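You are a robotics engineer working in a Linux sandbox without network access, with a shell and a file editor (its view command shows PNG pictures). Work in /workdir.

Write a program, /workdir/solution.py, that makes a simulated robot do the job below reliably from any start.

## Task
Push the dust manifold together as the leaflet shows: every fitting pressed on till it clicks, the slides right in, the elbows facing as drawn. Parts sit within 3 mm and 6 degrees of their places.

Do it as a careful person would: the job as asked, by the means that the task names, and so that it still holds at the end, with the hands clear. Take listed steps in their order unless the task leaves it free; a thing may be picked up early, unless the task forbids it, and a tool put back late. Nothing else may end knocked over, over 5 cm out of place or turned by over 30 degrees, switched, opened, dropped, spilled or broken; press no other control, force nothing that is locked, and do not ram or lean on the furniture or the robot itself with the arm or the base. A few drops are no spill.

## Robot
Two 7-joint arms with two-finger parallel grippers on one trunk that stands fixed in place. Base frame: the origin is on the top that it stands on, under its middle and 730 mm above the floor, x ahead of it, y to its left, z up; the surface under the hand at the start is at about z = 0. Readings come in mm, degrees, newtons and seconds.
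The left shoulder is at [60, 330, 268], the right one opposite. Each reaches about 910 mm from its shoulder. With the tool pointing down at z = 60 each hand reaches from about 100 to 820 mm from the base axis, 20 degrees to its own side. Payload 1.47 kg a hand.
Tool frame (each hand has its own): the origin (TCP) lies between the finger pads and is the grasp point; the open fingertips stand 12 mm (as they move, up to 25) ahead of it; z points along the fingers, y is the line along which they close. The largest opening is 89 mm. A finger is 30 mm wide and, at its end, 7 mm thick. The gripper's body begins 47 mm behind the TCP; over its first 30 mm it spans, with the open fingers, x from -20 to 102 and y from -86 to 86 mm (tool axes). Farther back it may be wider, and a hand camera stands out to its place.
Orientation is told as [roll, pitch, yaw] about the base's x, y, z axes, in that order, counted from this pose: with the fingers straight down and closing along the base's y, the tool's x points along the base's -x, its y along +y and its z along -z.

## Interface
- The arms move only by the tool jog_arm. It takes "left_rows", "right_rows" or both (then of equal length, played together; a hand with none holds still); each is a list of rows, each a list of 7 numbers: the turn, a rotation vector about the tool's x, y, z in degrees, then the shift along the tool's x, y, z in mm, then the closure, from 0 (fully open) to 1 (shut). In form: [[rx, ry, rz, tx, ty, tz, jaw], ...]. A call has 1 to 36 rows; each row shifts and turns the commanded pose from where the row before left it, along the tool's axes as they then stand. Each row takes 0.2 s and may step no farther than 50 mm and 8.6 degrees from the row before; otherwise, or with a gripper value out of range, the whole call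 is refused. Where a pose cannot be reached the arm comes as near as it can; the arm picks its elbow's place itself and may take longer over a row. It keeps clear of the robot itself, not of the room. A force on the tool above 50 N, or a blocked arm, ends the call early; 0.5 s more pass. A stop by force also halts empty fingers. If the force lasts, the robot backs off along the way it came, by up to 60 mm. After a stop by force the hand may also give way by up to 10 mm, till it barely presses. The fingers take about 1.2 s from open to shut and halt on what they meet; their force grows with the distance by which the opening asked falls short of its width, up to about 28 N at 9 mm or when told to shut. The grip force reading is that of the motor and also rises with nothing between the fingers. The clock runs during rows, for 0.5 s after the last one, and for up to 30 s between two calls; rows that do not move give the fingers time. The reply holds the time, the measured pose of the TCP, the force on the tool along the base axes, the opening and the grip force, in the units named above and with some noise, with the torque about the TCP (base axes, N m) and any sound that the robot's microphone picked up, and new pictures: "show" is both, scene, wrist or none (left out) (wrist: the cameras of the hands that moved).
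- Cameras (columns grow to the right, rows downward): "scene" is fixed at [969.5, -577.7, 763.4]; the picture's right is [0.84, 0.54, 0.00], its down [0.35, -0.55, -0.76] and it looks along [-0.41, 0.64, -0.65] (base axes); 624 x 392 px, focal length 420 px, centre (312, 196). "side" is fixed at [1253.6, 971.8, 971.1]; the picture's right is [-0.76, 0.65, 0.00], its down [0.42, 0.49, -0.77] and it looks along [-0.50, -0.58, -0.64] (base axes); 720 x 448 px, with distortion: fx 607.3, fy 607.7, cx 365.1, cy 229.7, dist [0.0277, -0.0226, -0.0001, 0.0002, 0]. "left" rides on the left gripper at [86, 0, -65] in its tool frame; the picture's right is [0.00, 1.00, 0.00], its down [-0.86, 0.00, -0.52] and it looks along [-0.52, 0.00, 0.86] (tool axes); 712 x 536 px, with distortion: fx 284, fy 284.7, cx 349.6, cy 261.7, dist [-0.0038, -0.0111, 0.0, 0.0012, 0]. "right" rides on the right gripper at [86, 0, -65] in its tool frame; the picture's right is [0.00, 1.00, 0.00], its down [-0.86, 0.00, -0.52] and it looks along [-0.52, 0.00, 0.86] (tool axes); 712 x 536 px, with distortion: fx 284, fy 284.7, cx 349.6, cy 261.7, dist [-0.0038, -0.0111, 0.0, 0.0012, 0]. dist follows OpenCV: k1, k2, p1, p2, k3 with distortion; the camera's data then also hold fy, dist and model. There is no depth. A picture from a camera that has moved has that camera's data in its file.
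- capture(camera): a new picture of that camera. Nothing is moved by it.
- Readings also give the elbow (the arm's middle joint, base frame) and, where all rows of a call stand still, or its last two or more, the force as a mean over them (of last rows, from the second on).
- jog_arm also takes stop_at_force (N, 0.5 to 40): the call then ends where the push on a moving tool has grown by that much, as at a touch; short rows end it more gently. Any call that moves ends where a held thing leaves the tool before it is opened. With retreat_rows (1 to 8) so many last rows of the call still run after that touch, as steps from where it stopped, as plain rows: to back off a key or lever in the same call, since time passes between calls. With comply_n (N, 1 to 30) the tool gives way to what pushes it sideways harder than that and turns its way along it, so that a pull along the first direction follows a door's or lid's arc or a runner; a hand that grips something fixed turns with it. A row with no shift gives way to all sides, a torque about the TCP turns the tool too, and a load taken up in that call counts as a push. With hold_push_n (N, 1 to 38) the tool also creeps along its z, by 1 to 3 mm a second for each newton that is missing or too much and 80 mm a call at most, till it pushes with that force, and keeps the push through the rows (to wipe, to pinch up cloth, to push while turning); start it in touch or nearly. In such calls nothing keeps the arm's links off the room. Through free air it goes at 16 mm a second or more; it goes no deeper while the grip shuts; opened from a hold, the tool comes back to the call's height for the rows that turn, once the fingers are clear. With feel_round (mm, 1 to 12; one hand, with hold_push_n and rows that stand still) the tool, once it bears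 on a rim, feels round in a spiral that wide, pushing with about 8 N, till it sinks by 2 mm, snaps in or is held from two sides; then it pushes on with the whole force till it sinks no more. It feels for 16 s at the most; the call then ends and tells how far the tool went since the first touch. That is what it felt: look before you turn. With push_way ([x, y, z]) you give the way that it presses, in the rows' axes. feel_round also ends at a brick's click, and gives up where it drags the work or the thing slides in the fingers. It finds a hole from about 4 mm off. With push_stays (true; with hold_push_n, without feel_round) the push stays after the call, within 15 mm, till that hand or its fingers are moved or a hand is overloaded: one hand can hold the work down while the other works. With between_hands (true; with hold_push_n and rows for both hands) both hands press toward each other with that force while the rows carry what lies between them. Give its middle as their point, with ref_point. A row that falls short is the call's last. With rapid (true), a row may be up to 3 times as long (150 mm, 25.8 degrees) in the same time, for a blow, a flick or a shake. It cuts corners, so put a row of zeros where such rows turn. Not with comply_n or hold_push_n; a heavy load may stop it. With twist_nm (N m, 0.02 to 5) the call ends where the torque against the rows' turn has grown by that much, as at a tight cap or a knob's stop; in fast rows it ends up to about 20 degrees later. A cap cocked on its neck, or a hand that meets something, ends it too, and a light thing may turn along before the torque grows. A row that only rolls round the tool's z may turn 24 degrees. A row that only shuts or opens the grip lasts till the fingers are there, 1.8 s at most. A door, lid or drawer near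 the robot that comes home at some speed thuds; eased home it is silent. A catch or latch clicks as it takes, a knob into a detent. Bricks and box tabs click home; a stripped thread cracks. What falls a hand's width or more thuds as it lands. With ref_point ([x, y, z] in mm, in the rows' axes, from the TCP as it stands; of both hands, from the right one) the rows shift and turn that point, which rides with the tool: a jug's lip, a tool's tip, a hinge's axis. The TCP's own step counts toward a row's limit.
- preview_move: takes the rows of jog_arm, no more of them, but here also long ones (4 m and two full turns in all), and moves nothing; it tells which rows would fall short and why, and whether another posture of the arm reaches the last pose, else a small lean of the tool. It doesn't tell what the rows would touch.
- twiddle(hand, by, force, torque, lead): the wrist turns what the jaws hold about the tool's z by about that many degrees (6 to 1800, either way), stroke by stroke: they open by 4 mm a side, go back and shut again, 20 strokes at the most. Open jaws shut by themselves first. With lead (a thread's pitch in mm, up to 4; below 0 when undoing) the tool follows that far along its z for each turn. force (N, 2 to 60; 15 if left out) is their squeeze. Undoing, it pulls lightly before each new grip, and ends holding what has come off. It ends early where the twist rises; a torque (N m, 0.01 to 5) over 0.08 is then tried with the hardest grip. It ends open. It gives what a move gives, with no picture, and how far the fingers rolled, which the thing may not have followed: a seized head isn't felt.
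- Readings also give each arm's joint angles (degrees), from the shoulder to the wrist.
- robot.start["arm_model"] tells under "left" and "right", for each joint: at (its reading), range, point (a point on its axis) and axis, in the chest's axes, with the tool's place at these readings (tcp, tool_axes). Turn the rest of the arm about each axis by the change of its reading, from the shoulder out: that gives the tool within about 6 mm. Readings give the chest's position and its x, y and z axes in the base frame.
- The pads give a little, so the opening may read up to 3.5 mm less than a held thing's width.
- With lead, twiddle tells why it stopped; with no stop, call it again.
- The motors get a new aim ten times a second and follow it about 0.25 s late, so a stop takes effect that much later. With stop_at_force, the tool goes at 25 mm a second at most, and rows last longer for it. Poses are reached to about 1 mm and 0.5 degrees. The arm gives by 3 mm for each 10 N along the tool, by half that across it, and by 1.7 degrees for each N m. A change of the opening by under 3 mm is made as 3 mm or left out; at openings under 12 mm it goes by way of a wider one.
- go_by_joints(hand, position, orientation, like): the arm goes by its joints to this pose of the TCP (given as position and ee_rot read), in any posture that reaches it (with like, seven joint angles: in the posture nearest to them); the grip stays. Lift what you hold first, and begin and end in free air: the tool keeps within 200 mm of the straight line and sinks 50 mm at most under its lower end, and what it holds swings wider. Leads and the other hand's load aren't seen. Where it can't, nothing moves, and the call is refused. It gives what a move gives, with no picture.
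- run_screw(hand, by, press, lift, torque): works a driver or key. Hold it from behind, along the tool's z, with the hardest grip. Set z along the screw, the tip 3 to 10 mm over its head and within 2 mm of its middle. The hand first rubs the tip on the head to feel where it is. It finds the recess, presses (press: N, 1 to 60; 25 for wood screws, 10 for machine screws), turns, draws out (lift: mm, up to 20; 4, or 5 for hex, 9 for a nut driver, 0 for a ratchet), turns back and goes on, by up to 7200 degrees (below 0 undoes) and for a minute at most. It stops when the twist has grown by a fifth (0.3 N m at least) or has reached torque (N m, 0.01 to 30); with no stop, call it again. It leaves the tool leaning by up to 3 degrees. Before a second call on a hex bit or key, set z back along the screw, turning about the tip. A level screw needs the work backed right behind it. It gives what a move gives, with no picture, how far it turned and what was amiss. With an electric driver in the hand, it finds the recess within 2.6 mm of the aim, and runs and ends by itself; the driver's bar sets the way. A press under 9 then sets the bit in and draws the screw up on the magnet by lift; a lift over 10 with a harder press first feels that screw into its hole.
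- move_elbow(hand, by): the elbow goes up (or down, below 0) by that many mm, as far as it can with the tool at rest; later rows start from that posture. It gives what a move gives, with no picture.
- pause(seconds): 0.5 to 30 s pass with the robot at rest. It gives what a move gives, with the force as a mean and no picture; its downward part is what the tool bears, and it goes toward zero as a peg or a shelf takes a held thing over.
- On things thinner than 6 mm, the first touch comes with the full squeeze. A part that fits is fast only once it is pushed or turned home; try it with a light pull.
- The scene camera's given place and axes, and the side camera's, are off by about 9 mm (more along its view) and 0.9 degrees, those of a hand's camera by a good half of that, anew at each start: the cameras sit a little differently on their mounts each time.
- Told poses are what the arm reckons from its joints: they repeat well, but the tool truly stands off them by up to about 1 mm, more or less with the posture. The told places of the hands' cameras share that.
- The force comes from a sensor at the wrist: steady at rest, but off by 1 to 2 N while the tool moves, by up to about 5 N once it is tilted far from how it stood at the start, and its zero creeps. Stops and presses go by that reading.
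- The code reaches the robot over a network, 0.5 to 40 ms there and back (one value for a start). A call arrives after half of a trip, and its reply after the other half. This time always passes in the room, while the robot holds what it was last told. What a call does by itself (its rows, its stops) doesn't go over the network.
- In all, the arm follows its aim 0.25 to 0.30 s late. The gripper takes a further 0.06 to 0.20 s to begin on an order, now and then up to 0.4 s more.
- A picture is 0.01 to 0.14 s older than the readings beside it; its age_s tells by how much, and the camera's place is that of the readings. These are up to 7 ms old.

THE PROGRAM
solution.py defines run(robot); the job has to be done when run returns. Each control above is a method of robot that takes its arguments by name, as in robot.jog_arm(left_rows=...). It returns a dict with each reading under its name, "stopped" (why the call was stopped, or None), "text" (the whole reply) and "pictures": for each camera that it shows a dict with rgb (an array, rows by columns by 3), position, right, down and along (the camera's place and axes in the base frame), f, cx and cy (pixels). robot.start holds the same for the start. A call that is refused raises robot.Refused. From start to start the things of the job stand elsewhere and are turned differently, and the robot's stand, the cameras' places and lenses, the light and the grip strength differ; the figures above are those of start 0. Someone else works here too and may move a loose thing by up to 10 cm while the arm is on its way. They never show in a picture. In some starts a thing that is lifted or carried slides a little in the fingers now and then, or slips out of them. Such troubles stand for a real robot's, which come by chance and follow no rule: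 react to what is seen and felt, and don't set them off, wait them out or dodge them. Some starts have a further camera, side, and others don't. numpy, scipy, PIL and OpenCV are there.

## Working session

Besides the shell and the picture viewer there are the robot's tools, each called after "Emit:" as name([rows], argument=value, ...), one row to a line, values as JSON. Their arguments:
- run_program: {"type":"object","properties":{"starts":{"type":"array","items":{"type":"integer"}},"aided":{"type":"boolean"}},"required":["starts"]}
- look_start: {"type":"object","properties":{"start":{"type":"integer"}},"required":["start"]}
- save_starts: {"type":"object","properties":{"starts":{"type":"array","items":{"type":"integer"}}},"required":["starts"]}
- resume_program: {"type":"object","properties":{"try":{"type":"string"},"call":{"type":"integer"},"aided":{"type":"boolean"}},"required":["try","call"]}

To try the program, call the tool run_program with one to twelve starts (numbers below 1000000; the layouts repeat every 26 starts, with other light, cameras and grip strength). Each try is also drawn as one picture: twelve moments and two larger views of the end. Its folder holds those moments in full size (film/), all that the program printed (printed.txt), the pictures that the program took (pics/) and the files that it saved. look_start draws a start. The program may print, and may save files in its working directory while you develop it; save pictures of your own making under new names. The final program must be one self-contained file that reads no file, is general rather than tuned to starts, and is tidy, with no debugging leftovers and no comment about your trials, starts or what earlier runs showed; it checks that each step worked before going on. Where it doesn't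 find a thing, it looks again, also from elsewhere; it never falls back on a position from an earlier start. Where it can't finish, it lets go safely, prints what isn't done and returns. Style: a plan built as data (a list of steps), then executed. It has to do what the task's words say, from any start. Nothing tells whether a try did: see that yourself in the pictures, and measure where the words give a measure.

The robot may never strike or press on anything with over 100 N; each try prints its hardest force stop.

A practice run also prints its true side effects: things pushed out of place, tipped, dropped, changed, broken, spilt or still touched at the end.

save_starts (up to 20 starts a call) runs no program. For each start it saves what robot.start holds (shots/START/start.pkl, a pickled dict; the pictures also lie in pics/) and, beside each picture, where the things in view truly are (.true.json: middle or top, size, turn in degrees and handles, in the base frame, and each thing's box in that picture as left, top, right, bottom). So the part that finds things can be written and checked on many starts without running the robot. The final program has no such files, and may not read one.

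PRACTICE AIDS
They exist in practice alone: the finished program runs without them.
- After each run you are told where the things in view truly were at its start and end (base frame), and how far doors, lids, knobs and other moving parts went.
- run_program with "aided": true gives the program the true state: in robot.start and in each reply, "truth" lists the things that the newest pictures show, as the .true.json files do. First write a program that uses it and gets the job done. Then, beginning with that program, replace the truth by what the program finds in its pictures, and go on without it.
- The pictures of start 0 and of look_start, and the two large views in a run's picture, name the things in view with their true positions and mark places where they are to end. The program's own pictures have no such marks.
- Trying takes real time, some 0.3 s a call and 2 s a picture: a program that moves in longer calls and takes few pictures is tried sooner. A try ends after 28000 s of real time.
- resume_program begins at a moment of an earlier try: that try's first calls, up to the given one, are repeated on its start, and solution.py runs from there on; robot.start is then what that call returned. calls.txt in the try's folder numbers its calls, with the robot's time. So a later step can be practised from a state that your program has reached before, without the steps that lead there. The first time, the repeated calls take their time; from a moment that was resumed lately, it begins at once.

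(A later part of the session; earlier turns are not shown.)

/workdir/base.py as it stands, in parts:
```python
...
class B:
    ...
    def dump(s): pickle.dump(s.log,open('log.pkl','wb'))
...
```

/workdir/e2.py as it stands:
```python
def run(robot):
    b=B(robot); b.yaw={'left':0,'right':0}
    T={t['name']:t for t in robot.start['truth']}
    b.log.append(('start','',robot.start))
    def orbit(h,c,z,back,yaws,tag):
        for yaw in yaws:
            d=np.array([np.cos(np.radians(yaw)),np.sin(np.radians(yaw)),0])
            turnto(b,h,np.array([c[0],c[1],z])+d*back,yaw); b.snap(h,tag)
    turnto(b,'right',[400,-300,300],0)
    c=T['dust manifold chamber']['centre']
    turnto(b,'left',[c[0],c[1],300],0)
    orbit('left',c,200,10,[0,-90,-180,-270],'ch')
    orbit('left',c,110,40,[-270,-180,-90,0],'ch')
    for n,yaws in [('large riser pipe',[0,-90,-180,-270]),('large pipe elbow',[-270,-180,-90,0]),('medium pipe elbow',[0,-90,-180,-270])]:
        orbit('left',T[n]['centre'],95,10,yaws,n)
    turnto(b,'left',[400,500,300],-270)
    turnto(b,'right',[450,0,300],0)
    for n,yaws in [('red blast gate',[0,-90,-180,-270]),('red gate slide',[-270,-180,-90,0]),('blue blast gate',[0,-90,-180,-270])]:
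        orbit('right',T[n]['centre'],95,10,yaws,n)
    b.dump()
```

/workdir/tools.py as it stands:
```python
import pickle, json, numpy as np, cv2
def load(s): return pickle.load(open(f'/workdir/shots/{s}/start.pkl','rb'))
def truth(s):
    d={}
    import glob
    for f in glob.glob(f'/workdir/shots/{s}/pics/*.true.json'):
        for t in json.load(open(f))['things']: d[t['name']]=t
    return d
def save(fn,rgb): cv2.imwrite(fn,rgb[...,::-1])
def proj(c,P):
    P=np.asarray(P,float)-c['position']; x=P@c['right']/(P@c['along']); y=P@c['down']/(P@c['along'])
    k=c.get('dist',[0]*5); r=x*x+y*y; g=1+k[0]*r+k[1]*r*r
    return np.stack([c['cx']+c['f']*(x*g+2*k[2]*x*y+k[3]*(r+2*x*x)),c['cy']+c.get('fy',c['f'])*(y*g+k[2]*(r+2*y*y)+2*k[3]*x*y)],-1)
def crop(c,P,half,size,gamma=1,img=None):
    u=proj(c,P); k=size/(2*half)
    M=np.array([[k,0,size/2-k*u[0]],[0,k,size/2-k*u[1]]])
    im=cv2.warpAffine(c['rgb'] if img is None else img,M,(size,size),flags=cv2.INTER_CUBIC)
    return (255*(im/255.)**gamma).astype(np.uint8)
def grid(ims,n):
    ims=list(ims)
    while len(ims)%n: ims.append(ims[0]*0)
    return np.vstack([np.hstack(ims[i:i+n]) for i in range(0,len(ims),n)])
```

View /workdir/v/a.png

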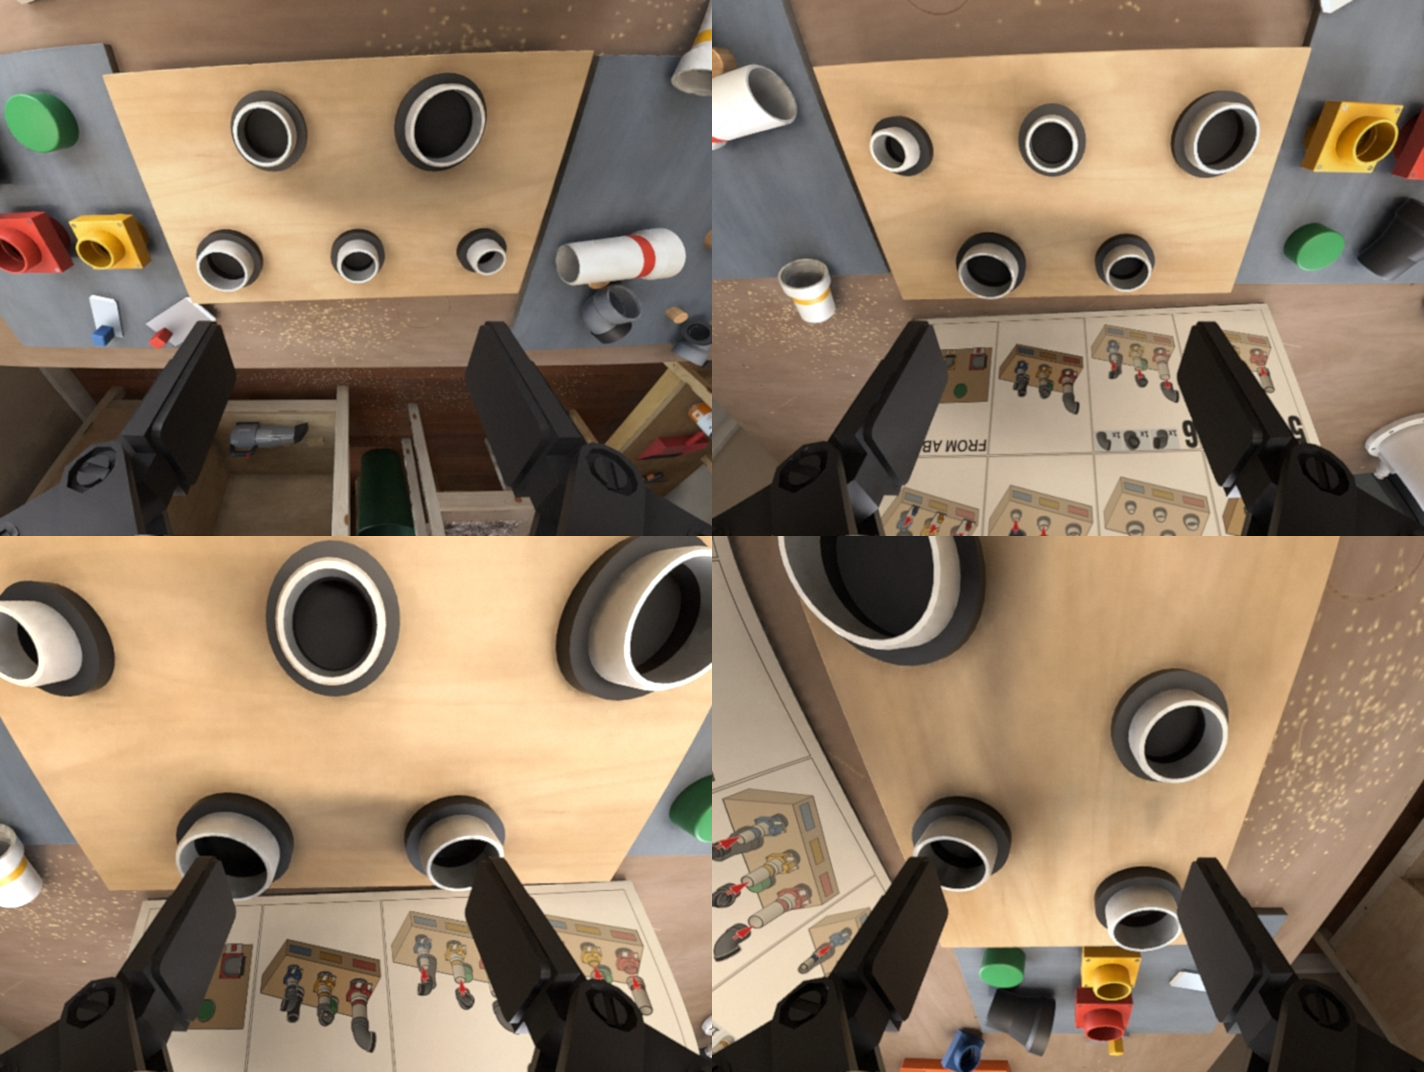

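```bash
mkdir -p /workdir/src; cd /workdir; cat > src/a_geometry.py <<'EOF'
"""Assembles the dust manifold.

Lengths are in mm and angles in degrees; a pose is a 4 x 4 matrix. Every part has its origin in the
middle of its underside and z up as it sits in the finished manifold. The chamber's front, with the
labels, is its -y side.
"""
from dataclasses import dataclass, field
from itertools import product

import cv2
import numpy as np
from scipy.spatial import cKDTree
from scipy.spatial.transform import Rotation

X, Y, Z = np.eye(3)


# ---------------------------------------------------------------- poses

def unit(v):
    v = np.asarray(v, float)
    return v / np.maximum(np.linalg.norm(v, axis=-1, keepdims=True), 1e-9)


def turn(rotvec):
    return Rotation.from_rotvec(rotvec, degrees=True).as_matrix()


def rotvec_of(rotation):
    return Rotation.from_matrix(rotation).as_rotvec(degrees=True)


def pose(place=(0, 0, 0), rotation=np.eye(3)):
    """One pose, or a stack of them from stacks of places and rotations."""
    place, rotation = np.asarray(place, float), np.asarray(rotation, float)
    out = np.zeros(np.broadcast_shapes(place.shape[:-1], rotation.shape[:-2]) + (4, 4))
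    out[..., :3, :3], out[..., :3, 3], out[..., 3, 3] = rotation, place, 1
    return out


def inverse(frame):
    back = np.swapaxes(frame[..., :3, :3], -1, -2)
    return pose(-(back @ frame[..., :3, 3:])[..., 0], back)


def carry(frame, points):
    """Points given in a frame (or in each of a stack of frames), as seen from outside it."""
    points = np.asarray(points, float)
    if points.ndim == 1:
        return frame[..., :3, :3] @ points + frame[..., :3, 3]
    return points @ np.swapaxes(frame[..., :3, :3], -1, -2) + frame[..., None, :3, 3]


def shifted(frame, by):
    return pose(by) @ frame


def turned_about(point, rotvec):
    rotation = turn(rotvec)
    return pose(point - rotation @ point, rotation)


def swing(source, target):
    """The shortest rotation that takes one direction to another."""
    axis = np.cross(source, target)
    angle = np.degrees(np.arctan2(np.linalg.norm(axis), np.dot(source, target)))
    return turn(unit(axis + 1e-7 * np.cross(source, [.3, .8, .5])) * angle)


def angle_between(a, b):
    return np.degrees(np.arccos(np.clip(np.sum(unit(a) * unit(b), axis=-1), -1, 1)))


def level(azimuth):
    """The level direction at an azimuth."""
    azimuth = np.radians(azimuth)
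    return np.stack([np.cos(azimuth), np.sin(azimuth), 0 * azimuth], -1)


def azimuth_of(v):
    return np.degrees(np.arctan2(v[..., 1], v[..., 0]))


def spread(count):
    """Directions spread evenly over the sphere."""
    z = 1 - (2 * np.arange(count) + 1) / count
    return level(137.508 * np.arange(count)) * np.sqrt(1 - z * z)[:, None] + z[:, None] * Z


def between(start, end, spacing):
    """Points evenly spaced between two points, without these."""
    start, end = np.asarray(start, float), np.asarray(end, float)
    count = max(1, int(np.linalg.norm(end - start) / spacing + .47))
    return start + (end - start) * ((np.arange(count) + .5) / count)[:, None]


def box_distance(points, low, high):
    """Signed distance from points to a box."""
    over = np.maximum(np.subtract(low, points), np.subtract(points, high))
    outside = np.maximum(over, 0)
    deepest = np.maximum(np.maximum(over[..., 0], over[..., 1]), over[..., 2])
    return np.sqrt(np.einsum("...i,...i", outside, outside)) + np.minimum(deepest, 0)

EOF
cat > src/b_shapes.py <<'EOF'

# ---------------------------------------------------------------- shapes

SPACING = 3.0


class Tube:
    """A wall drawn as (radius, height, paint) corners and turned about z.

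    With bend = (height, radius) the axis curves through a quarter turn toward +x from that height on.
    A corner's paint is that of the side which starts at it.
    """
    CELL, BORDER = .125, 4

    def __init__(self, wall, place=(0, 0, 0), bend=None):
        self.place, self.bend = np.asarray(place, float), bend
        corners = np.array([corner[:2] for corner in wall], float)
        self.low = corners[:, 1].min() - self.BORDER
        size = (corners.max(0) + self.BORDER - [0, self.low]) / self.CELL
        filled = np.zeros(size[::-1].astype(int), np.uint8)
        cv2.fillPoly(filled, [np.round((corners - [0, self.low]) / self.CELL).astype(np.int32)], 1)
        self.depth = cv2.distanceTransform(filled, cv2.DIST_L2, 5) * self.CELL
        self.creases, self.skin, self.bands = [], [], []
        for (*corner, paint), after, before in zip(wall, np.roll(corners, -1, 0), wall[-1:] + wall[:-1]):
            if corner[0] > 0 and (paint or before[2]):
                points, out, axis = self.ring(*corner)
                self.creases.append((points, np.cross(axis, out)))
            dr, ds = unit(after - corner)
            for radius, height in between(corner, after, SPACING) if paint else []:
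                points, out, axis = self.ring(radius, height)
                self.skin.append((points, ds * out - dr * axis, paint))
                if ds > .5:
                    self.bands.append([*self.axis_at(height)[0], *axis, radius, -dr / ds])

    def axis_at(self, height):
        if self.bend is None or height <= self.bend[0]:
            return self.place + height * Z, Z
        start, radius = self.bend
        angle = min((height - start) / radius, np.pi / 2)
        axis = np.sin(angle) * X + np.cos(angle) * Z
        centre = radius * (1 - np.cos(angle)) * X + (start + radius * np.sin(angle)) * Z
        return self.place + centre + (height - start - radius * angle) * axis, axis

    def ring(self, radius, height):
        centre, axis = self.axis_at(height)
        count = max(3, int(2 * np.pi * radius / SPACING))
        flat = level((np.arange(count) + height % 1) * 360 / count)
        out = flat[:, :1] * np.cross(Y, axis) + flat[:, 1:2] * Y
        return centre + radius * out, out, axis

    def inside(self, points, by):
        x, y, z = np.moveaxis(points - self.place.astype(points.dtype), -1, 0)
        if self.bend is not None:
            start, radius = self.bend
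            angle = np.clip(np.arctan2(z - start + x - radius, z - start - x + radius) + np.pi / 4, 0, np.pi / 2)
            cos, sin = np.cos(angle), np.sin(angle)
            x, z = ((x - radius) * cos - (z - start) * sin + radius,
                    (x - radius) * sin + (z - start) * cos + start + radius * angle)
        rows, columns = self.depth.shape
        row = np.clip((z - self.low) / self.CELL + .5, 0, rows - 1).astype(np.int32)
        column = np.minimum(np.sqrt(x * x + y * y) / self.CELL + .5, columns - 1).astype(np.int32)
        return self.depth[row, column] > by


class Block:
    """A box, perhaps with a bore along z."""

    def __init__(self, low, high, paint, bore=0.0, outline=None):
        self.low, self.high, self.bore = np.array(low, float), np.array(high, float), bore
        self.creases, self.skin, self.bands = [], [], []
        ends = np.stack([self.low, self.high])
        for axis in range(3):
            across = [(axis + 1) % 3, (axis + 2) % 3]
            for sides in product((0, 1), repeat=2) if outline is None else []:
                line = ends.copy()
                line[:, across] = ends[sides, across]
                self.add_crease(*line)
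            u, v = (between([self.low[i]], [self.high[i]], SPACING)[:, 0] for i in across)
            for side in (0, 1):
                points = np.full((len(u) * len(v), 3), ends[side, axis])
                points[:, across] = list(product(u, v))
                points = points[np.hypot(points[:, 0], points[:, 1]) >= bore]
                self.skin.append((points, np.tile(np.eye(3)[axis] * (2 * side - 1), (len(points), 1)), paint))
        for start, end in zip(outline, outline[1:] + outline[:1]) if outline else []:
            self.add_crease(start, end)

    def add_crease(self, start, end):
        points = between(start, end, SPACING)
        self.creases.append((points, np.tile(unit(np.subtract(end, start)), (len(points), 1))))

    def inside(self, points, by):
        hit = points[..., 0] ** 2 + points[..., 1] ** 2 > (self.bore + by) ** 2 if self.bore else True
        for i in range(3):
            hit = hit & (points[..., i] > self.low[i] + by) & (points[..., i] < self.high[i] - by)
        return hit


class Shape:
    """Solid pieces joined into one thing, with the edges and the painted skin that a camera can see."""

    def __init__(self, *pieces):
        self.pieces = pieces
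        creases = [crease for piece in pieces for crease in piece.creases]
        skin = [patch for piece in pieces for patch in piece.skin]
        self.creases, self.tangents = (np.vstack([crease[i] for crease in creases]) for i in (0, 1))
        self.bands = np.array([band for piece in pieces for band in piece.bands]).reshape(-1, 8)
        points, normals = (np.vstack([patch[i] for patch in skin]) for i in (0, 1))
        paints = np.concatenate([[patch[2]] * len(patch[0]) for patch in skin])
        bare = ~self.inside(points + .8 * normals, .2)
        self.points, self.normals, self.paints = points[bare], normals[bare], paints[bare]
        self.low, self.high = self.creases.min(0), self.creases.max(0)
        self.low, self.high = np.minimum(self.low, points.min(0)), np.maximum(self.high, points.max(0))
        self.middle = (self.low + self.high) / 2
        self.radius = np.linalg.norm(self.points - self.middle, axis=1).max()

    def inside(self, points, by=.3):
        return np.any([piece.inside(points, by) for piece in self.pieces], axis=0)

    def hides(self, points, eye):
        """Whether the shape lies between each of the points and the eye."""
        rays = unit(eye - points)
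        spans = (np.stack([self.low, self.high])[:, None] - points) / np.where(abs(rays) < 1e-9, 1e-9, rays)
        near, far = np.maximum(spans.min(0).max(1), 0), spans.max(0).min(1)
        hidden, cross = np.zeros(len(points), bool), far > near
        if cross.any():
            steps = (np.arange(48) + .5) / 48
            depth = near[cross, None] + (far - near)[cross, None] * (.3 * steps + .7 * steps ** 2)
            samples = points[cross, None] + depth[..., None] * rays[cross, None]
            hidden[cross] = self.inside(samples.astype(np.float32)).any(1)
        return hidden

    def all_edges(self, eye):
        """Creases and outlines as points and tangents, and which of them exist for this eye."""
        centre, axis, radius, slope = np.split(self.bands, [3, 6, 7], axis=1)
        height = np.sum((eye - centre) * axis, axis=1, keepdims=True)
        toward = eye - centre - height * axis
        cos = (radius - slope * height) / np.maximum(np.linalg.norm(toward, axis=1, keepdims=True), 1e-6)
        real = abs(cos[:, 0]) < .97
        cos = np.clip(cos, -1, 1)
        outs = [cos * unit(toward) + sign * np.sqrt(1 - cos ** 2) * np.cross(axis, unit(toward)) for sign in (1, -1)]
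        return (np.vstack([self.creases] + [centre + radius * out for out in outs]),
                np.vstack([self.tangents] + [unit(axis - slope * out) for out in outs]),
                np.concatenate([np.ones(len(self.creases), bool), real, real]))

    def edges(self, eye):
        points, tangents, real = self.all_edges(eye)
        seen = real & ~self.hides(points, eye) & (abs(np.sum(unit(eye - points) * tangents, axis=1)) < .96)
        return points[seen], tangents[seen]

    def skin(self, eye, count):
        """About so many points of the skin, spread evenly over the picture, and their paints."""
        facing = np.sum(unit(eye - self.points) * self.normals, axis=1)
        area = np.cumsum(np.where(facing > .3, facing, 0))
        picked = np.searchsorted(area, area[-1] * (np.arange(count) + .5) / count)
        picked = picked[~self.hides(self.points[picked] + .3 * self.normals[picked], eye)]
        return self.points[picked], self.paints[picked]

EOF
cat > devfit.py <<'EOF'
from tools import *
exec(open('/workdir/src/a_geometry.py').read()); exec(open('/workdir/src/b_shapes.py').read())
from scipy.optimize import least_squares
class V:
    def __init__(s,c):
        s.c=c; s.told=pose(c['position'],Rotation.from_matrix(np.c_[c['right'],c['down'],c['along']]).as_matrix())
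        s.img=cv2.GaussianBlur(np.sqrt(c['rgb'].astype(np.float32)/255),(0,0),.7)
    def pr(s,P,M):
        T=s.told@M; c=dict(s.c); c['position']=T[:3,3]; c['right'],c['down'],c['along']=T[:3,:3].T
        return proj(c,P)
    def find(s,u,n,sig):
        o=np.arange(-np.ceil(2.5*sig+1),np.ceil(2.5*sig+1)+.1,.5)
        S=(u[:,None]+o[None,:,None]*n[:,None]).astype(np.float32)
        p=cv2.remap(s.img,S[...,0],S[...,1],cv2.INTER_LINEAR)
        g=np.linalg.norm(p[:,2:]-p[:,:-2],axis=2); o=o[2:-2]
        a,b,c=g[:,:-2],g[:,1:-1],g[:,2:]
        sc=np.where((b>=a)&(b>c),b*b/(b*b+.025**2)*np.exp(-.5*(o/sig)**2),0); i=sc.argmax(1); k=np.arange(len(i))
        a,b,c=a[k,i],b[k,i],c[k,i]
        return o[i]+.25*(a-c)/np.minimum(a-2*b+c,-1e-9),sc[k,i]*((u[:,1]<s.ymax)|(abs(u[:,0]-350)<100))*(u[:,1]>5)*(u[:,1]<480)*(u[:,0]>5)*(u[:,0]<707)
    ymax=315
def six(x): return pose(x[:3],turn(x[3:6]))
def fit(make,par,free,T,views,M,cal=False,sigs=(6,4,3,2,1.5,1,1,.8),movable=True):
    par=dict(par)
    for sig in sigs:
        sh=make(**par); FD=[make(**{**par,k:par[k]+1e-4}) for k in free]; Js=[];rs=[];ws=[]
        for v in views:
            eye=carry(inverse(T),(v.told@M)[:3,3]); P,Tg,real=sh.all_edges(eye)
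            ok=real&~sh.hides(P,eye)&(abs(np.sum(unit(eye-P)*Tg,1))<.96)&(carry(inverse(v.told@M)@T,P)[:,2]>30)
            if not ok.any(): continue
            u=v.pr(carry(T,P[ok]),M); t=unit(v.pr(carry(T,P[ok]+.1*Tg[ok]),M)-u); n=t[:,::-1]*[1,-1]
            d,w=v.find(u,n,sig); J=[]
            for i in range(6): J.append(v.pr(carry(T@six(np.eye(6)[i]*1e-4*movable),P[ok]),M))
            for i in range(6): J.append(v.pr(carry(T,P[ok]),M@six(np.eye(6)[i]*1e-4*cal)))
            for f in FD:
                Q=f.all_edges(eye)[0]; J.append(v.pr(carry(T,Q[ok]),M) if len(Q)==len(P) else u)
            J=np.sum((np.array(J)-u)*n,2).T/1e-4; J[abs(J)>100]=0
            Js.append(J); rs.append(d); ws.append(w)
        J,r,w=np.vstack(Js),np.concatenate(rs),np.concatenate(ws); x=np.zeros(J.shape[1])
        for _ in range(6):
            W=w/(1+((r-J@x)/(.5*sig))**2)**2
            x=np.linalg.solve(J.T@(J*W[:,None])+np.diag([.3]*12+[30 if sig>2.5 else 1]*len(free)),J.T@(W*r))
        T=T@six(x[:6]); M=M@six(x[6:12])
        for k,dx in zip(free,x[12:]): par[k]+=dx
    print('n',len(r),'w %.2f'%w.mean(),'rms %.2f'%np.sqrt((W*(r-J@x)**2).sum()/W.sum()),{k:round(float(par[k]),2) for k in free},'T',T[:3,3].round(2),rotvec_of(T[:3,:3]).round(2),*(['M',M[:3,3].round(2),rotvec_of(M[:3,:3]).round(2)] if cal else []))
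    return par,T,M
def overlay(sh,T,v,M,half,size,gamma=.7,at=None):
    c0=v.pr(carry(T,sh.middle if at is None else at),M); k=size/(2*half)
    im=cv2.warpAffine(v.c['rgb'],np.array([[k,0,size/2-k*c0[0]],[0,k,size/2-k*c0[1]]]),(size,size),flags=cv2.INTER_CUBIC)
    im=(255*(im/255.)**gamma).astype(np.uint8)
    P,_=sh.edges(carry(inverse(T),(v.told@M)[:3,3]))
    for u in (v.pr(carry(T,P),M)-c0)*k+size/2:
        if abs(u).max()<5000: cv2.circle(im,tuple(np.round(u).astype(int).tolist()),1,(0,255,0),-1)
    return im
EOF
cat > m1.py <<'EOF'
from devfit import *
L=pickle.load(open('runs/006_start21/log.pkl','rb')); TT=truth(21)
views=[V(r['pictures'][c]) for tag,c,r in L[1:9]]
# rectified top view for first guesses
T=pose([503,278,0],turn([0,0,92.]))
gx,gy=np.meshgrid(np.arange(-160,160,.5),np.arange(100,-100,-.5)); out=[]
for v in views[:2]:
    u=v.pr(carry(T,np.stack([gx,gy,gx*0+77],-1).reshape(-1,3)),np.eye(4)).reshape(*gx.shape,2).astype(np.float32)
    out.append(cv2.remap(v.c['rgb'],u[...,0],u[...,1],1))
save('v/a.png',np.hstack(out))
EOF
python3 m1.py
```

```text
(no output)
```

View /workdir/v/a.png

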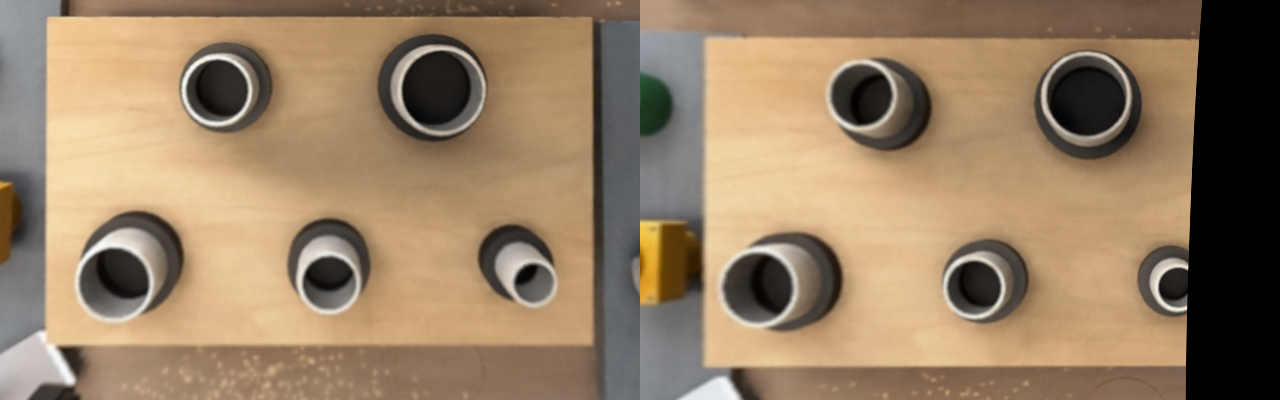

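```bash
cd /workdir; cat > m1.py <<'EOF'
from devfit import *
L=pickle.load(open('runs/006_start21/log.pkl','rb')); TT=truth(21)
views=[V(r['pictures'][c]) for tag,c,r in L[1:9]]
T=pose([503,278,0],turn([0,0,92.]))
def chamber(H,hf,top,fl,wall,x0,x1,x2,x3,x4,yf,yb,r0,r1,r2,r3,r4,W,D):
    ps=[Block([-W,-D,0],[W,D,H],'wood',outline=[(-W,-D,H),(W,-D,H),(W,D,H),(-W,D,H)])]
    for x,y,r in [(x0,yf,r0),(x1,yf,r1),(x2,yf,r2),(x3,yb,r3),(x4,yb,r4)]:
        ps.append(Tube([(0,H,None),(r+fl,H,'dark'),(r+fl,hf,'dark'),(r,hf,'white'),(r,top,'white'),(r-wall,top,'white'),(r-wall,hf,None),(0,hf,None)],(x,y,0)))
    return Shape(*ps)
par=dict(H=55.,hf=61,top=77,fl=6,wall=2.5,x0=-104,x1=0.,x2=104,x3=-52,x4=56,yf=-41,yb=52,r0=20.,r1=16.,r2=12.5,r3=18.,r4=22.5,W=150.,D=90.)
M=np.eye(4)
_,T,M=fit(chamber,par,['H'],T,views[:4],M,cal=True,sigs=(12,10,8,6,5),movable=False)
fr=[k for k in par if k not in ('W','D','top')]
par,T,M=fit(chamber,par,fr,T,views[:4],M,cal=True,sigs=(5,4,3,2))
par,T,M=fit(chamber,par,fr,T,views,M,cal=True,sigs=(4,3,2,1.5,1,1,1))
sh=chamber(**par)
save('v/a.png',grid([overlay(sh,T,views[i],M,230,800) for i in (0,5)],2))
pickle.dump(M,open('Ml.pkl','wb'))
EOF
python3 m1.py
```

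```text
n 4694 w 0.83 rms 1.14 {'H': 56.75} T [503. 278.   0.] [ 0.  0. 92.] M [0.26 1.54 3.24] [-0.12 -0.02 -0.15]
n 4654 w 0.82 rms 0.36 {'H': 55.15, 'hf': 62.46, 'fl': 6.01, 'wall': 2.8, 'x0': -100.42, 'x1': 3.38, 'x2': 105.03, 'x3': -50.28, 'x4': 59.78, 'yf': -42.11, 'yb': 52.02, 'r0': 19.9, 'r1': 15.09, 'r2': 12.39, 'r3': 17.86, 'r4': 22.29} T [503.71 277.03  -2.88] [-0.2   0.19 91.  ] M [1.88 0.55 7.82] [ 0.11 -0.67  0.76]
n 9333 w 0.60 rms 0.25 {'H': 55.09, 'hf': 62.78, 'fl': 5.82, 'wall': 2.97, 'x0': -100.03, 'x1': 5.4, 'x2': 105.52, 'x3': -49.78, 'x4': 60.47, 'yf': -42.09, 'yb': 52.07, 'r0': 20.2, 'r1': 16.14, 'r2': 12.57, 'r3': 18.03, 'r4': 22.49} T [503.66 276.87 -10.41] [1.000e-02 8.000e-02 9.233e+01] M [ 0.34 -3.54 14.16] [ 0.06 -0.02 -0.38]
```

View /workdir/v/a.png

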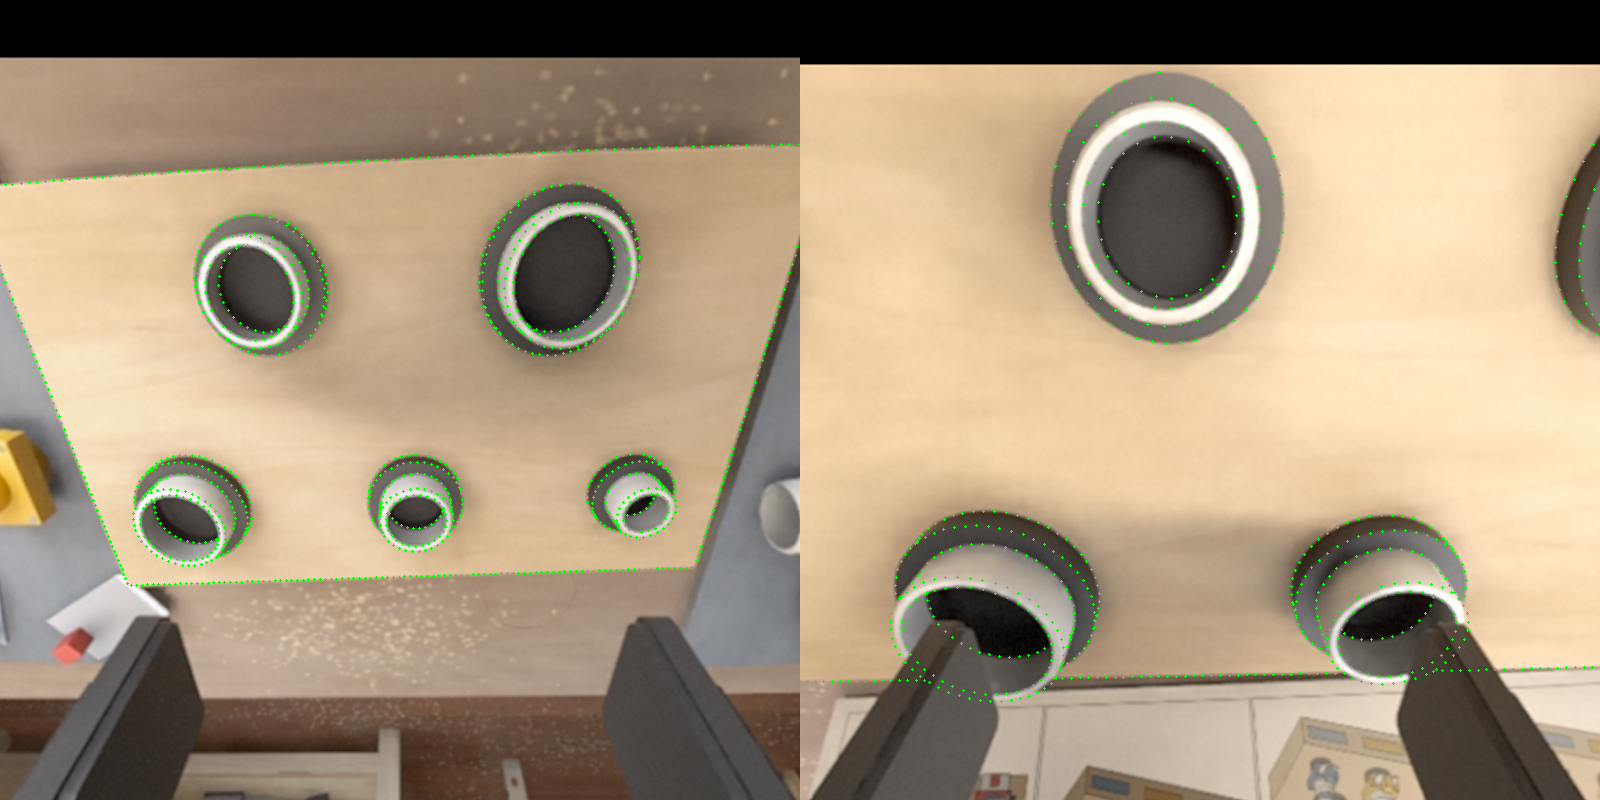

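```bash
cd /workdir; sed -i 's/six(np.eye(6)\[i\]\*1e-4\*movable)/six(np.eye(6)[i]*1e-4*np.array(movable))/' devfit.py
cat > m2.py <<'EOF'
from devfit import *
L=pickle.load(open('runs/006_start21/log.pkl','rb')); TT=truth(21)
exec(open('m1.py').read().split('T=pose([503,278,0],turn([0,0,92.]))')[1].split('par=dict')[0])
views=[V(r['pictures'][c]) for tag,c,r in L[1:9]]
T=pose([503.6,277,0],turn([0,0,92.3]))
par=dict(H=55.,hf=63,top=77,fl=6,wall=3,x0=-100,x1=5.,x2=105,x3=-50,x4=60,yf=-42,yb=52,r0=20.,r1=16.,r2=12.5,r3=18.,r4=22.5,W=150.,D=90.)
_,T,M=fit(chamber,par,[],T,views,np.eye(4),cal=True,sigs=(12,10,8,6,5,4,3,2,1.5,1,1),movable=[1,1,0,0,0,1])
pickle.dump(M,open('Ml.pkl','wb'))
def vs(n): return [V(r['pictures'][c]) for tag,c,r in L if tag==n]
def riser(r,Ln,hs,ht,b0,b1,ro,ri,w):
    return Shape(Tube([(r+ro,0,'white'),(r+ro,hs,'white'),(r,ht,'white'),(r,b0,'red'),(r,b1,'white'),(r,Ln,'white'),(r-w,Ln,'white'),(r-w,14,None),(r+ri,14,'white'),(r+ri,0,'white')]))
out=[]
par=dict(r=20.,Ln=84.,hs=15.,ht=20.,b0=23.,b1=32.,ro=3.5,ri=1.,w=2.5)
def lying(c,az,tilt,h): R=turn([0,0,az])@turn([0,tilt,0]); return pose(np.array(c)-R@[0,0,h],R)
v=vs('large riser pipe'); T=lying([567,528,31],-80,93,42)
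_,T,_=fit(riser,par,[],T,v,M,sigs=(10,8,6,4))
par,T,_=fit(riser,par,list(par),T,v,M); out+=[overlay(riser(**par),T,x,M,105,400) for x in v]
def elbow(r,hs,ht,Rb,rm,lm,ro,ri,wm,m0):
    a=ht+Rb*np.pi/2
    return Shape(Tube([(r+ro,0,'grey'),(r+ro,hs,'grey'),(r,ht,'grey'),(r,a+m0,'dark'),(r+rm,a+m0,'dark'),(r+rm,a+lm,'dark'),(r-wm,a+lm,'dark'),(r-wm,a,None),(r-wm,14,None),(r+ri,14,'grey'),(r+ri,0,'grey')],bend=(ht,Rb)))
for n,r in (('large pipe elbow',20),('medium pipe elbow',16)):
    par=dict(r=r*1.,hs=15.,ht=18.,Rb=r+4.5,rm=1.5,lm=10.,ro=3.5,ri=1.,wm=3.,m0=0.01); v=vs(n); sh=elbow(**par); best=[]
    for az in range(0,360,10):
      for roll in range(0,360,15):
        R=turn([0,0,az])@turn([0,124,0])@turn([0,0,roll]); T=pose(TT[n]['centre']-R@sh.middle,R)
        if not 0<R[2,0]<.7: continue
        s=0
        for x in v:
            P,Tg=sh.edges(carry(inverse(T),(x.told@M)[:3,3])); u=x.pr(carry(T,P),M); t=unit(x.pr(carry(T,P+.1*Tg),M)-u)
            s+=x.find(u,t[:,::-1]*[1,-1],2.5)[1].mean()
        best.append((s,T))
    T=max(best,key=lambda b:b[0])[1]
    _,T,_=fit(elbow,par,[],T,v,M,sigs=(6,4,3))
    par,T,_=fit(elbow,par,list(par),T,v,M); out+=[overlay(elbow(**par),T,x,M,80,400) for x in v]
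    print('up',T[2,:3].round(3),'yaw x',azimuth_of(T[:3,0]),azimuth_of(T[:3,1]),carry(T,sh.middle),TT[n])
save('v/a.png',grid(out,4))
EOF
time python3 m2.py
```

```text
n 9327 w 0.58 rms 0.28 {} T [503.68 277.15   0.  ] [ 0.    0.   92.39] M [0.43 2.07 5.45] [ 0.13 -0.02 -0.45]
n 805 w 0.84 rms 0.85 {} T [559.37 569.66  32.81] [ 63.31  76.02 -60.38]
n 858 w 0.54 rms 0.21 {'r': 20.31, 'Ln': 84.25, 'hs': 15.06, 'ht': 22.38, 'b0': 22.38, 'b1': 32.02, 'ro': 2.98, 'ri': 1.6, 'w': 1.23} T [559.44 569.67  32.92] [ 64.09  76.4  -60.42]
n 961 w 0.70 rms 0.75 {} T [445.96 688.32  43.68] [130.93  57.38  70.46]
n 977 w 0.46 rms 0.21 {'r': 20.62, 'hs': 14.96, 'ht': 18.93, 'Rb': 22.94, 'rm': 1.02, 'lm': 11.59, 'ro': 2.9, 'ri': 0.75, 'wm': 3.16, 'm0': -0.43} T [446.05 688.5   43.53] [130.79  57.17  70.56]
up [ 0.577  0.599 -0.555] yaw x 63.02178255278774 -58.897998905784824 [474.70623838 693.03400419  28.9377618 ] {'name': 'large pipe elbow', 'centre': [474.0, 692.0, 29.0], 'size': [58.0, 47.0, 64.0], 'yaw': -117.0, 'tilt': 124, 'foot_top_z': [-20.0, 77.0], 'box': [490, 148, 538, 215]}
n 826 w 0.72 rms 0.70 {} T [612.89 554.96  38.78] [132.28  45.37  65.85]
n 810 w 0.54 rms 0.22 {'r': 16.35, 'hs': 15.36, 'ht': 19.22, 'Rb': 18.96, 'rm': 1.34, 'lm': 11.92, 'ro': 3.05, 'ri': 1.01, 'wm': 3.19, 'm0': -0.36} T [612.83 555.15  38.83] [132.23  45.29  65.35]
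up [ 0.563  0.608 -0.56 ] yaw x 53.195771375791686 -68.22467050809878 [638.43594028 554.99849563  26.24427568] {'name': 'medium pipe elbow', 'centre': [638.0, 555.0, 26.0], 'size': [39.0, 50.0, 56.0], 'yaw': -68.0, 'tilt': 124, 'foot_top_z': [-15.0, 68.0], 'box': [380, 265, 410, 306]}
real	0m5.026s
user	0m5.171s
sys	0m0.088s
```

View /workdir/v/a.png

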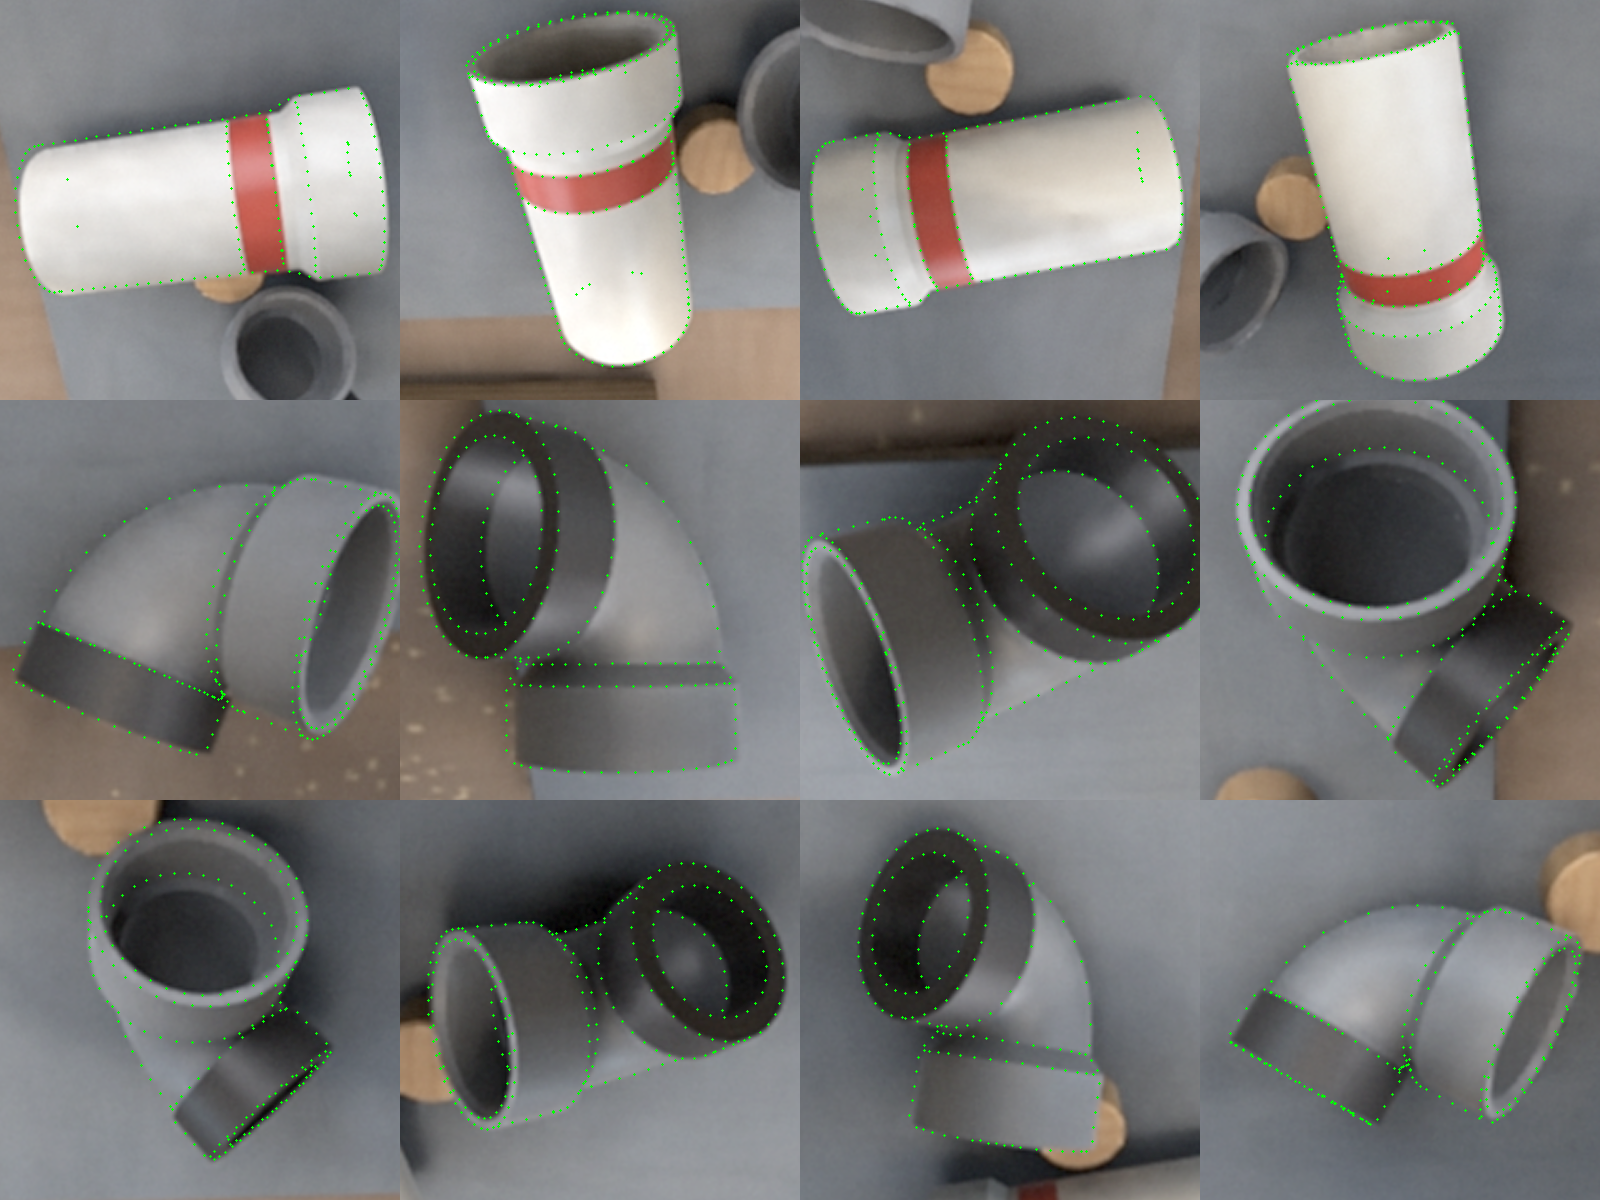

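```bash
cd /workdir; cat > m3.py <<'EOF'
from devfit import *
L=pickle.load(open('runs/006_start21/log.pkl','rb')); TT=truth(21)
def vs(*n): return [V(r['pictures'][c]) for tag,c,r in L if tag in n]
def gate(r,h0,h1,top,hw,ro,ri,w,sw,s0,s1):
    return Shape(Tube([(r+ro,0,'red'),(r+ro,h0,None),(r,h0,None),(r,h1,'red'),(r,top,'red'),(r-w,top,'red'),(r-w,h1,None),(r-w,14,None),(r+ri,14,'red'),(r+ri,0,'red')]),
      Block([-r-hw,-r-hw,h0],[r+hw,r+hw,h1],'red',bore=r-w),
      Block([-r-sw,-r-hw,s0],[r+sw,-r-hw+.1,s1],'dark',outline=[(-r-sw,-r-hw,s0),(r+sw,-r-hw,s0),(r+sw,-r-hw,s1),(-r-sw,-r-hw,s1)]))
def slide(hw,y0,y1,th,kw,k0,k1,kh,tl,tw):
    return Shape(Block([-hw,y0,0],[hw,y1,th],'white',outline=[(-hw,y0,th),(hw,y0,th),(hw,y1-tl,th),(hw-tw,y1,th/2),(-hw+tw,y1,th/2),(-hw,y1-tl,th)]),Block([-kw,y0+k0,th],[kw,y0+k1,kh],'red'))
out=[]
par=dict(r=20.,h0=15.,h1=29.,top=43.,hw=8.,ro=3.5,ri=1.,w=2.5,sw=3.,s0=20.,s1=24.)
v=vs('red blast gate'); T=pose([545,-25,9],turn([0,0,90]))
_,T,M=fit(gate,par,[],T,v,np.eye(4),cal=True,sigs=(12,10,8,6,4,3,2),movable=[1,1,0,0,0,1])
allv=vs('red blast gate','red gate slide','blue blast gate'); allv=[x for x in allv]
_,T,M=fit(gate,par,[],T,allv,M,cal=True,sigs=(6,4,3,2,1),movable=[1,1,0,0,0,1])
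p,T,M=fit(gate,par,[k for k in par if k not in('top',)],T,allv,M,cal=True,sigs=(3,2,1.5,1,1),movable=[1,1,0,0,0,1]); out+=[overlay(gate(**p),T,x,M,70,400) for x in v]
pickle.dump(M,open('Mr.pkl','wb'))
par['r']=12.5; v=vs('blue blast gate'); sh=gate(**par); best=[]
for az in range(0,360,5):
    R=turn([0,0,az])@turn([-122,0,0]); T=pose(TT['blue blast gate']['centre']-R@sh.middle,R); s=0
    for x in v:
        P,Tg=sh.edges(carry(inverse(T),(x.told@M)[:3,3])); u=x.pr(carry(T,P),M); t=unit(x.pr(carry(T,P+.1*Tg),M)-u)
        s+=x.find(u,t[:,::-1]*[1,-1],2.5)[1].mean()
    best.append((s,T))
T=max(best,key=lambda b:b[0])[1]
_,T,_=fit(gate,par,[],T,v,M,sigs=(6,4,3))
p,T,_=fit(gate,par,list(par),T,v,M,sigs=(3,2,1.5,1,1)); out+=[overlay(gate(**p),T,x,M,60,400) for x in v]
par=dict(hw=22.,y0=-37.,y1=37.,th=3.,kw=7.,k0=0.5,k1=14.,kh=22.,tl=4.,tw=2.); v=vs('red gate slide'); T=pose([659,79,9],turn([0,0,33]))
_,T,_=fit(slide,par,[],T,v,M,sigs=(6,4,3),movable=[1,1,0,0,0,1])
p,T,_=fit(slide,par,[k for k in par if k!='y0'],T,v,M,sigs=(3,2,1.5,1,1),movable=[1,1,0,0,0,1]); out+=[overlay(slide(**p),T,x,M,80,400) for x in v]
save('v/a.png',grid(out,4))
out=[]
for n in ('vacuum hose adaptor','green blanking cap'):
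    for x in allv:
        c=x.c; u=proj(c,TT[n]['centre'])
        if 50<u[0]<660 and 30<u[1]<330: out.append(crop(c,TT[n]['centre'],80,320,.5))
save('v/b.png',grid(out,5))
EOF
time python3 m3.py
```

```text
n 989 w 0.78 rms 0.41 {} T [544.5  -24.26   9.  ] [ 0.    0.   88.96] M [-0.32 -1.82 -8.15] [-0.73 -0.32  1.36]
n 3119 w 0.28 rms 0.27 {} T [544.47 -24.27   9.  ] [ 0.    0.   89.97] M [-1.52 -0.74 -8.06] [-0.34  0.11  0.59]
n 3096 w 0.30 rms 0.25 {'r': 19.91, 'h0': 14.37, 'h1': 28.58, 'hw': 8.06, 'ro': 3.3, 'ri': 1.6, 'w': 2.66, 'sw': 2.72, 's0': 20.32, 's1': 24.23} T [544.52 -24.28   9.  ] [ 0.    0.   90.01] M [-1.86 -1.31 -7.62] [-0.5   0.24  0.55]
n 781 w 0.84 rms 0.57 {} T [ 380.45 -166.92   32.46] [ -57.83 -127.38   71.19]
n 770 w 0.76 rms 0.24 {'r': 12.37, 'h0': 14.28, 'h1': 29.07, 'top': 42.95, 'hw': 7.83, 'ro': 3.41, 'ri': 1.48, 'w': 1.72, 'sw': 2.46, 's0': 19.59, 's1': 24.06} T [ 380.3  -167.1    32.64] [ -57.75 -127.53   70.79]
n 437 w 0.88 rms 0.66 {} T [658.52  79.55   9.  ] [ 0.    0.   32.53]
n 438 w 0.86 rms 0.21 {'hw': 22.12, 'y1': 37.22, 'th': 4.8, 'kw': 6.53, 'k0': 0.85, 'k1': 16.19, 'kh': 21.88, 'tl': 4.0, 'tw': 2.0} T [658.8   79.48   9.  ] [ 0.    0.   32.59]
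real	0m1.826s
user	0m2.332s
sys	0m0.100s
```

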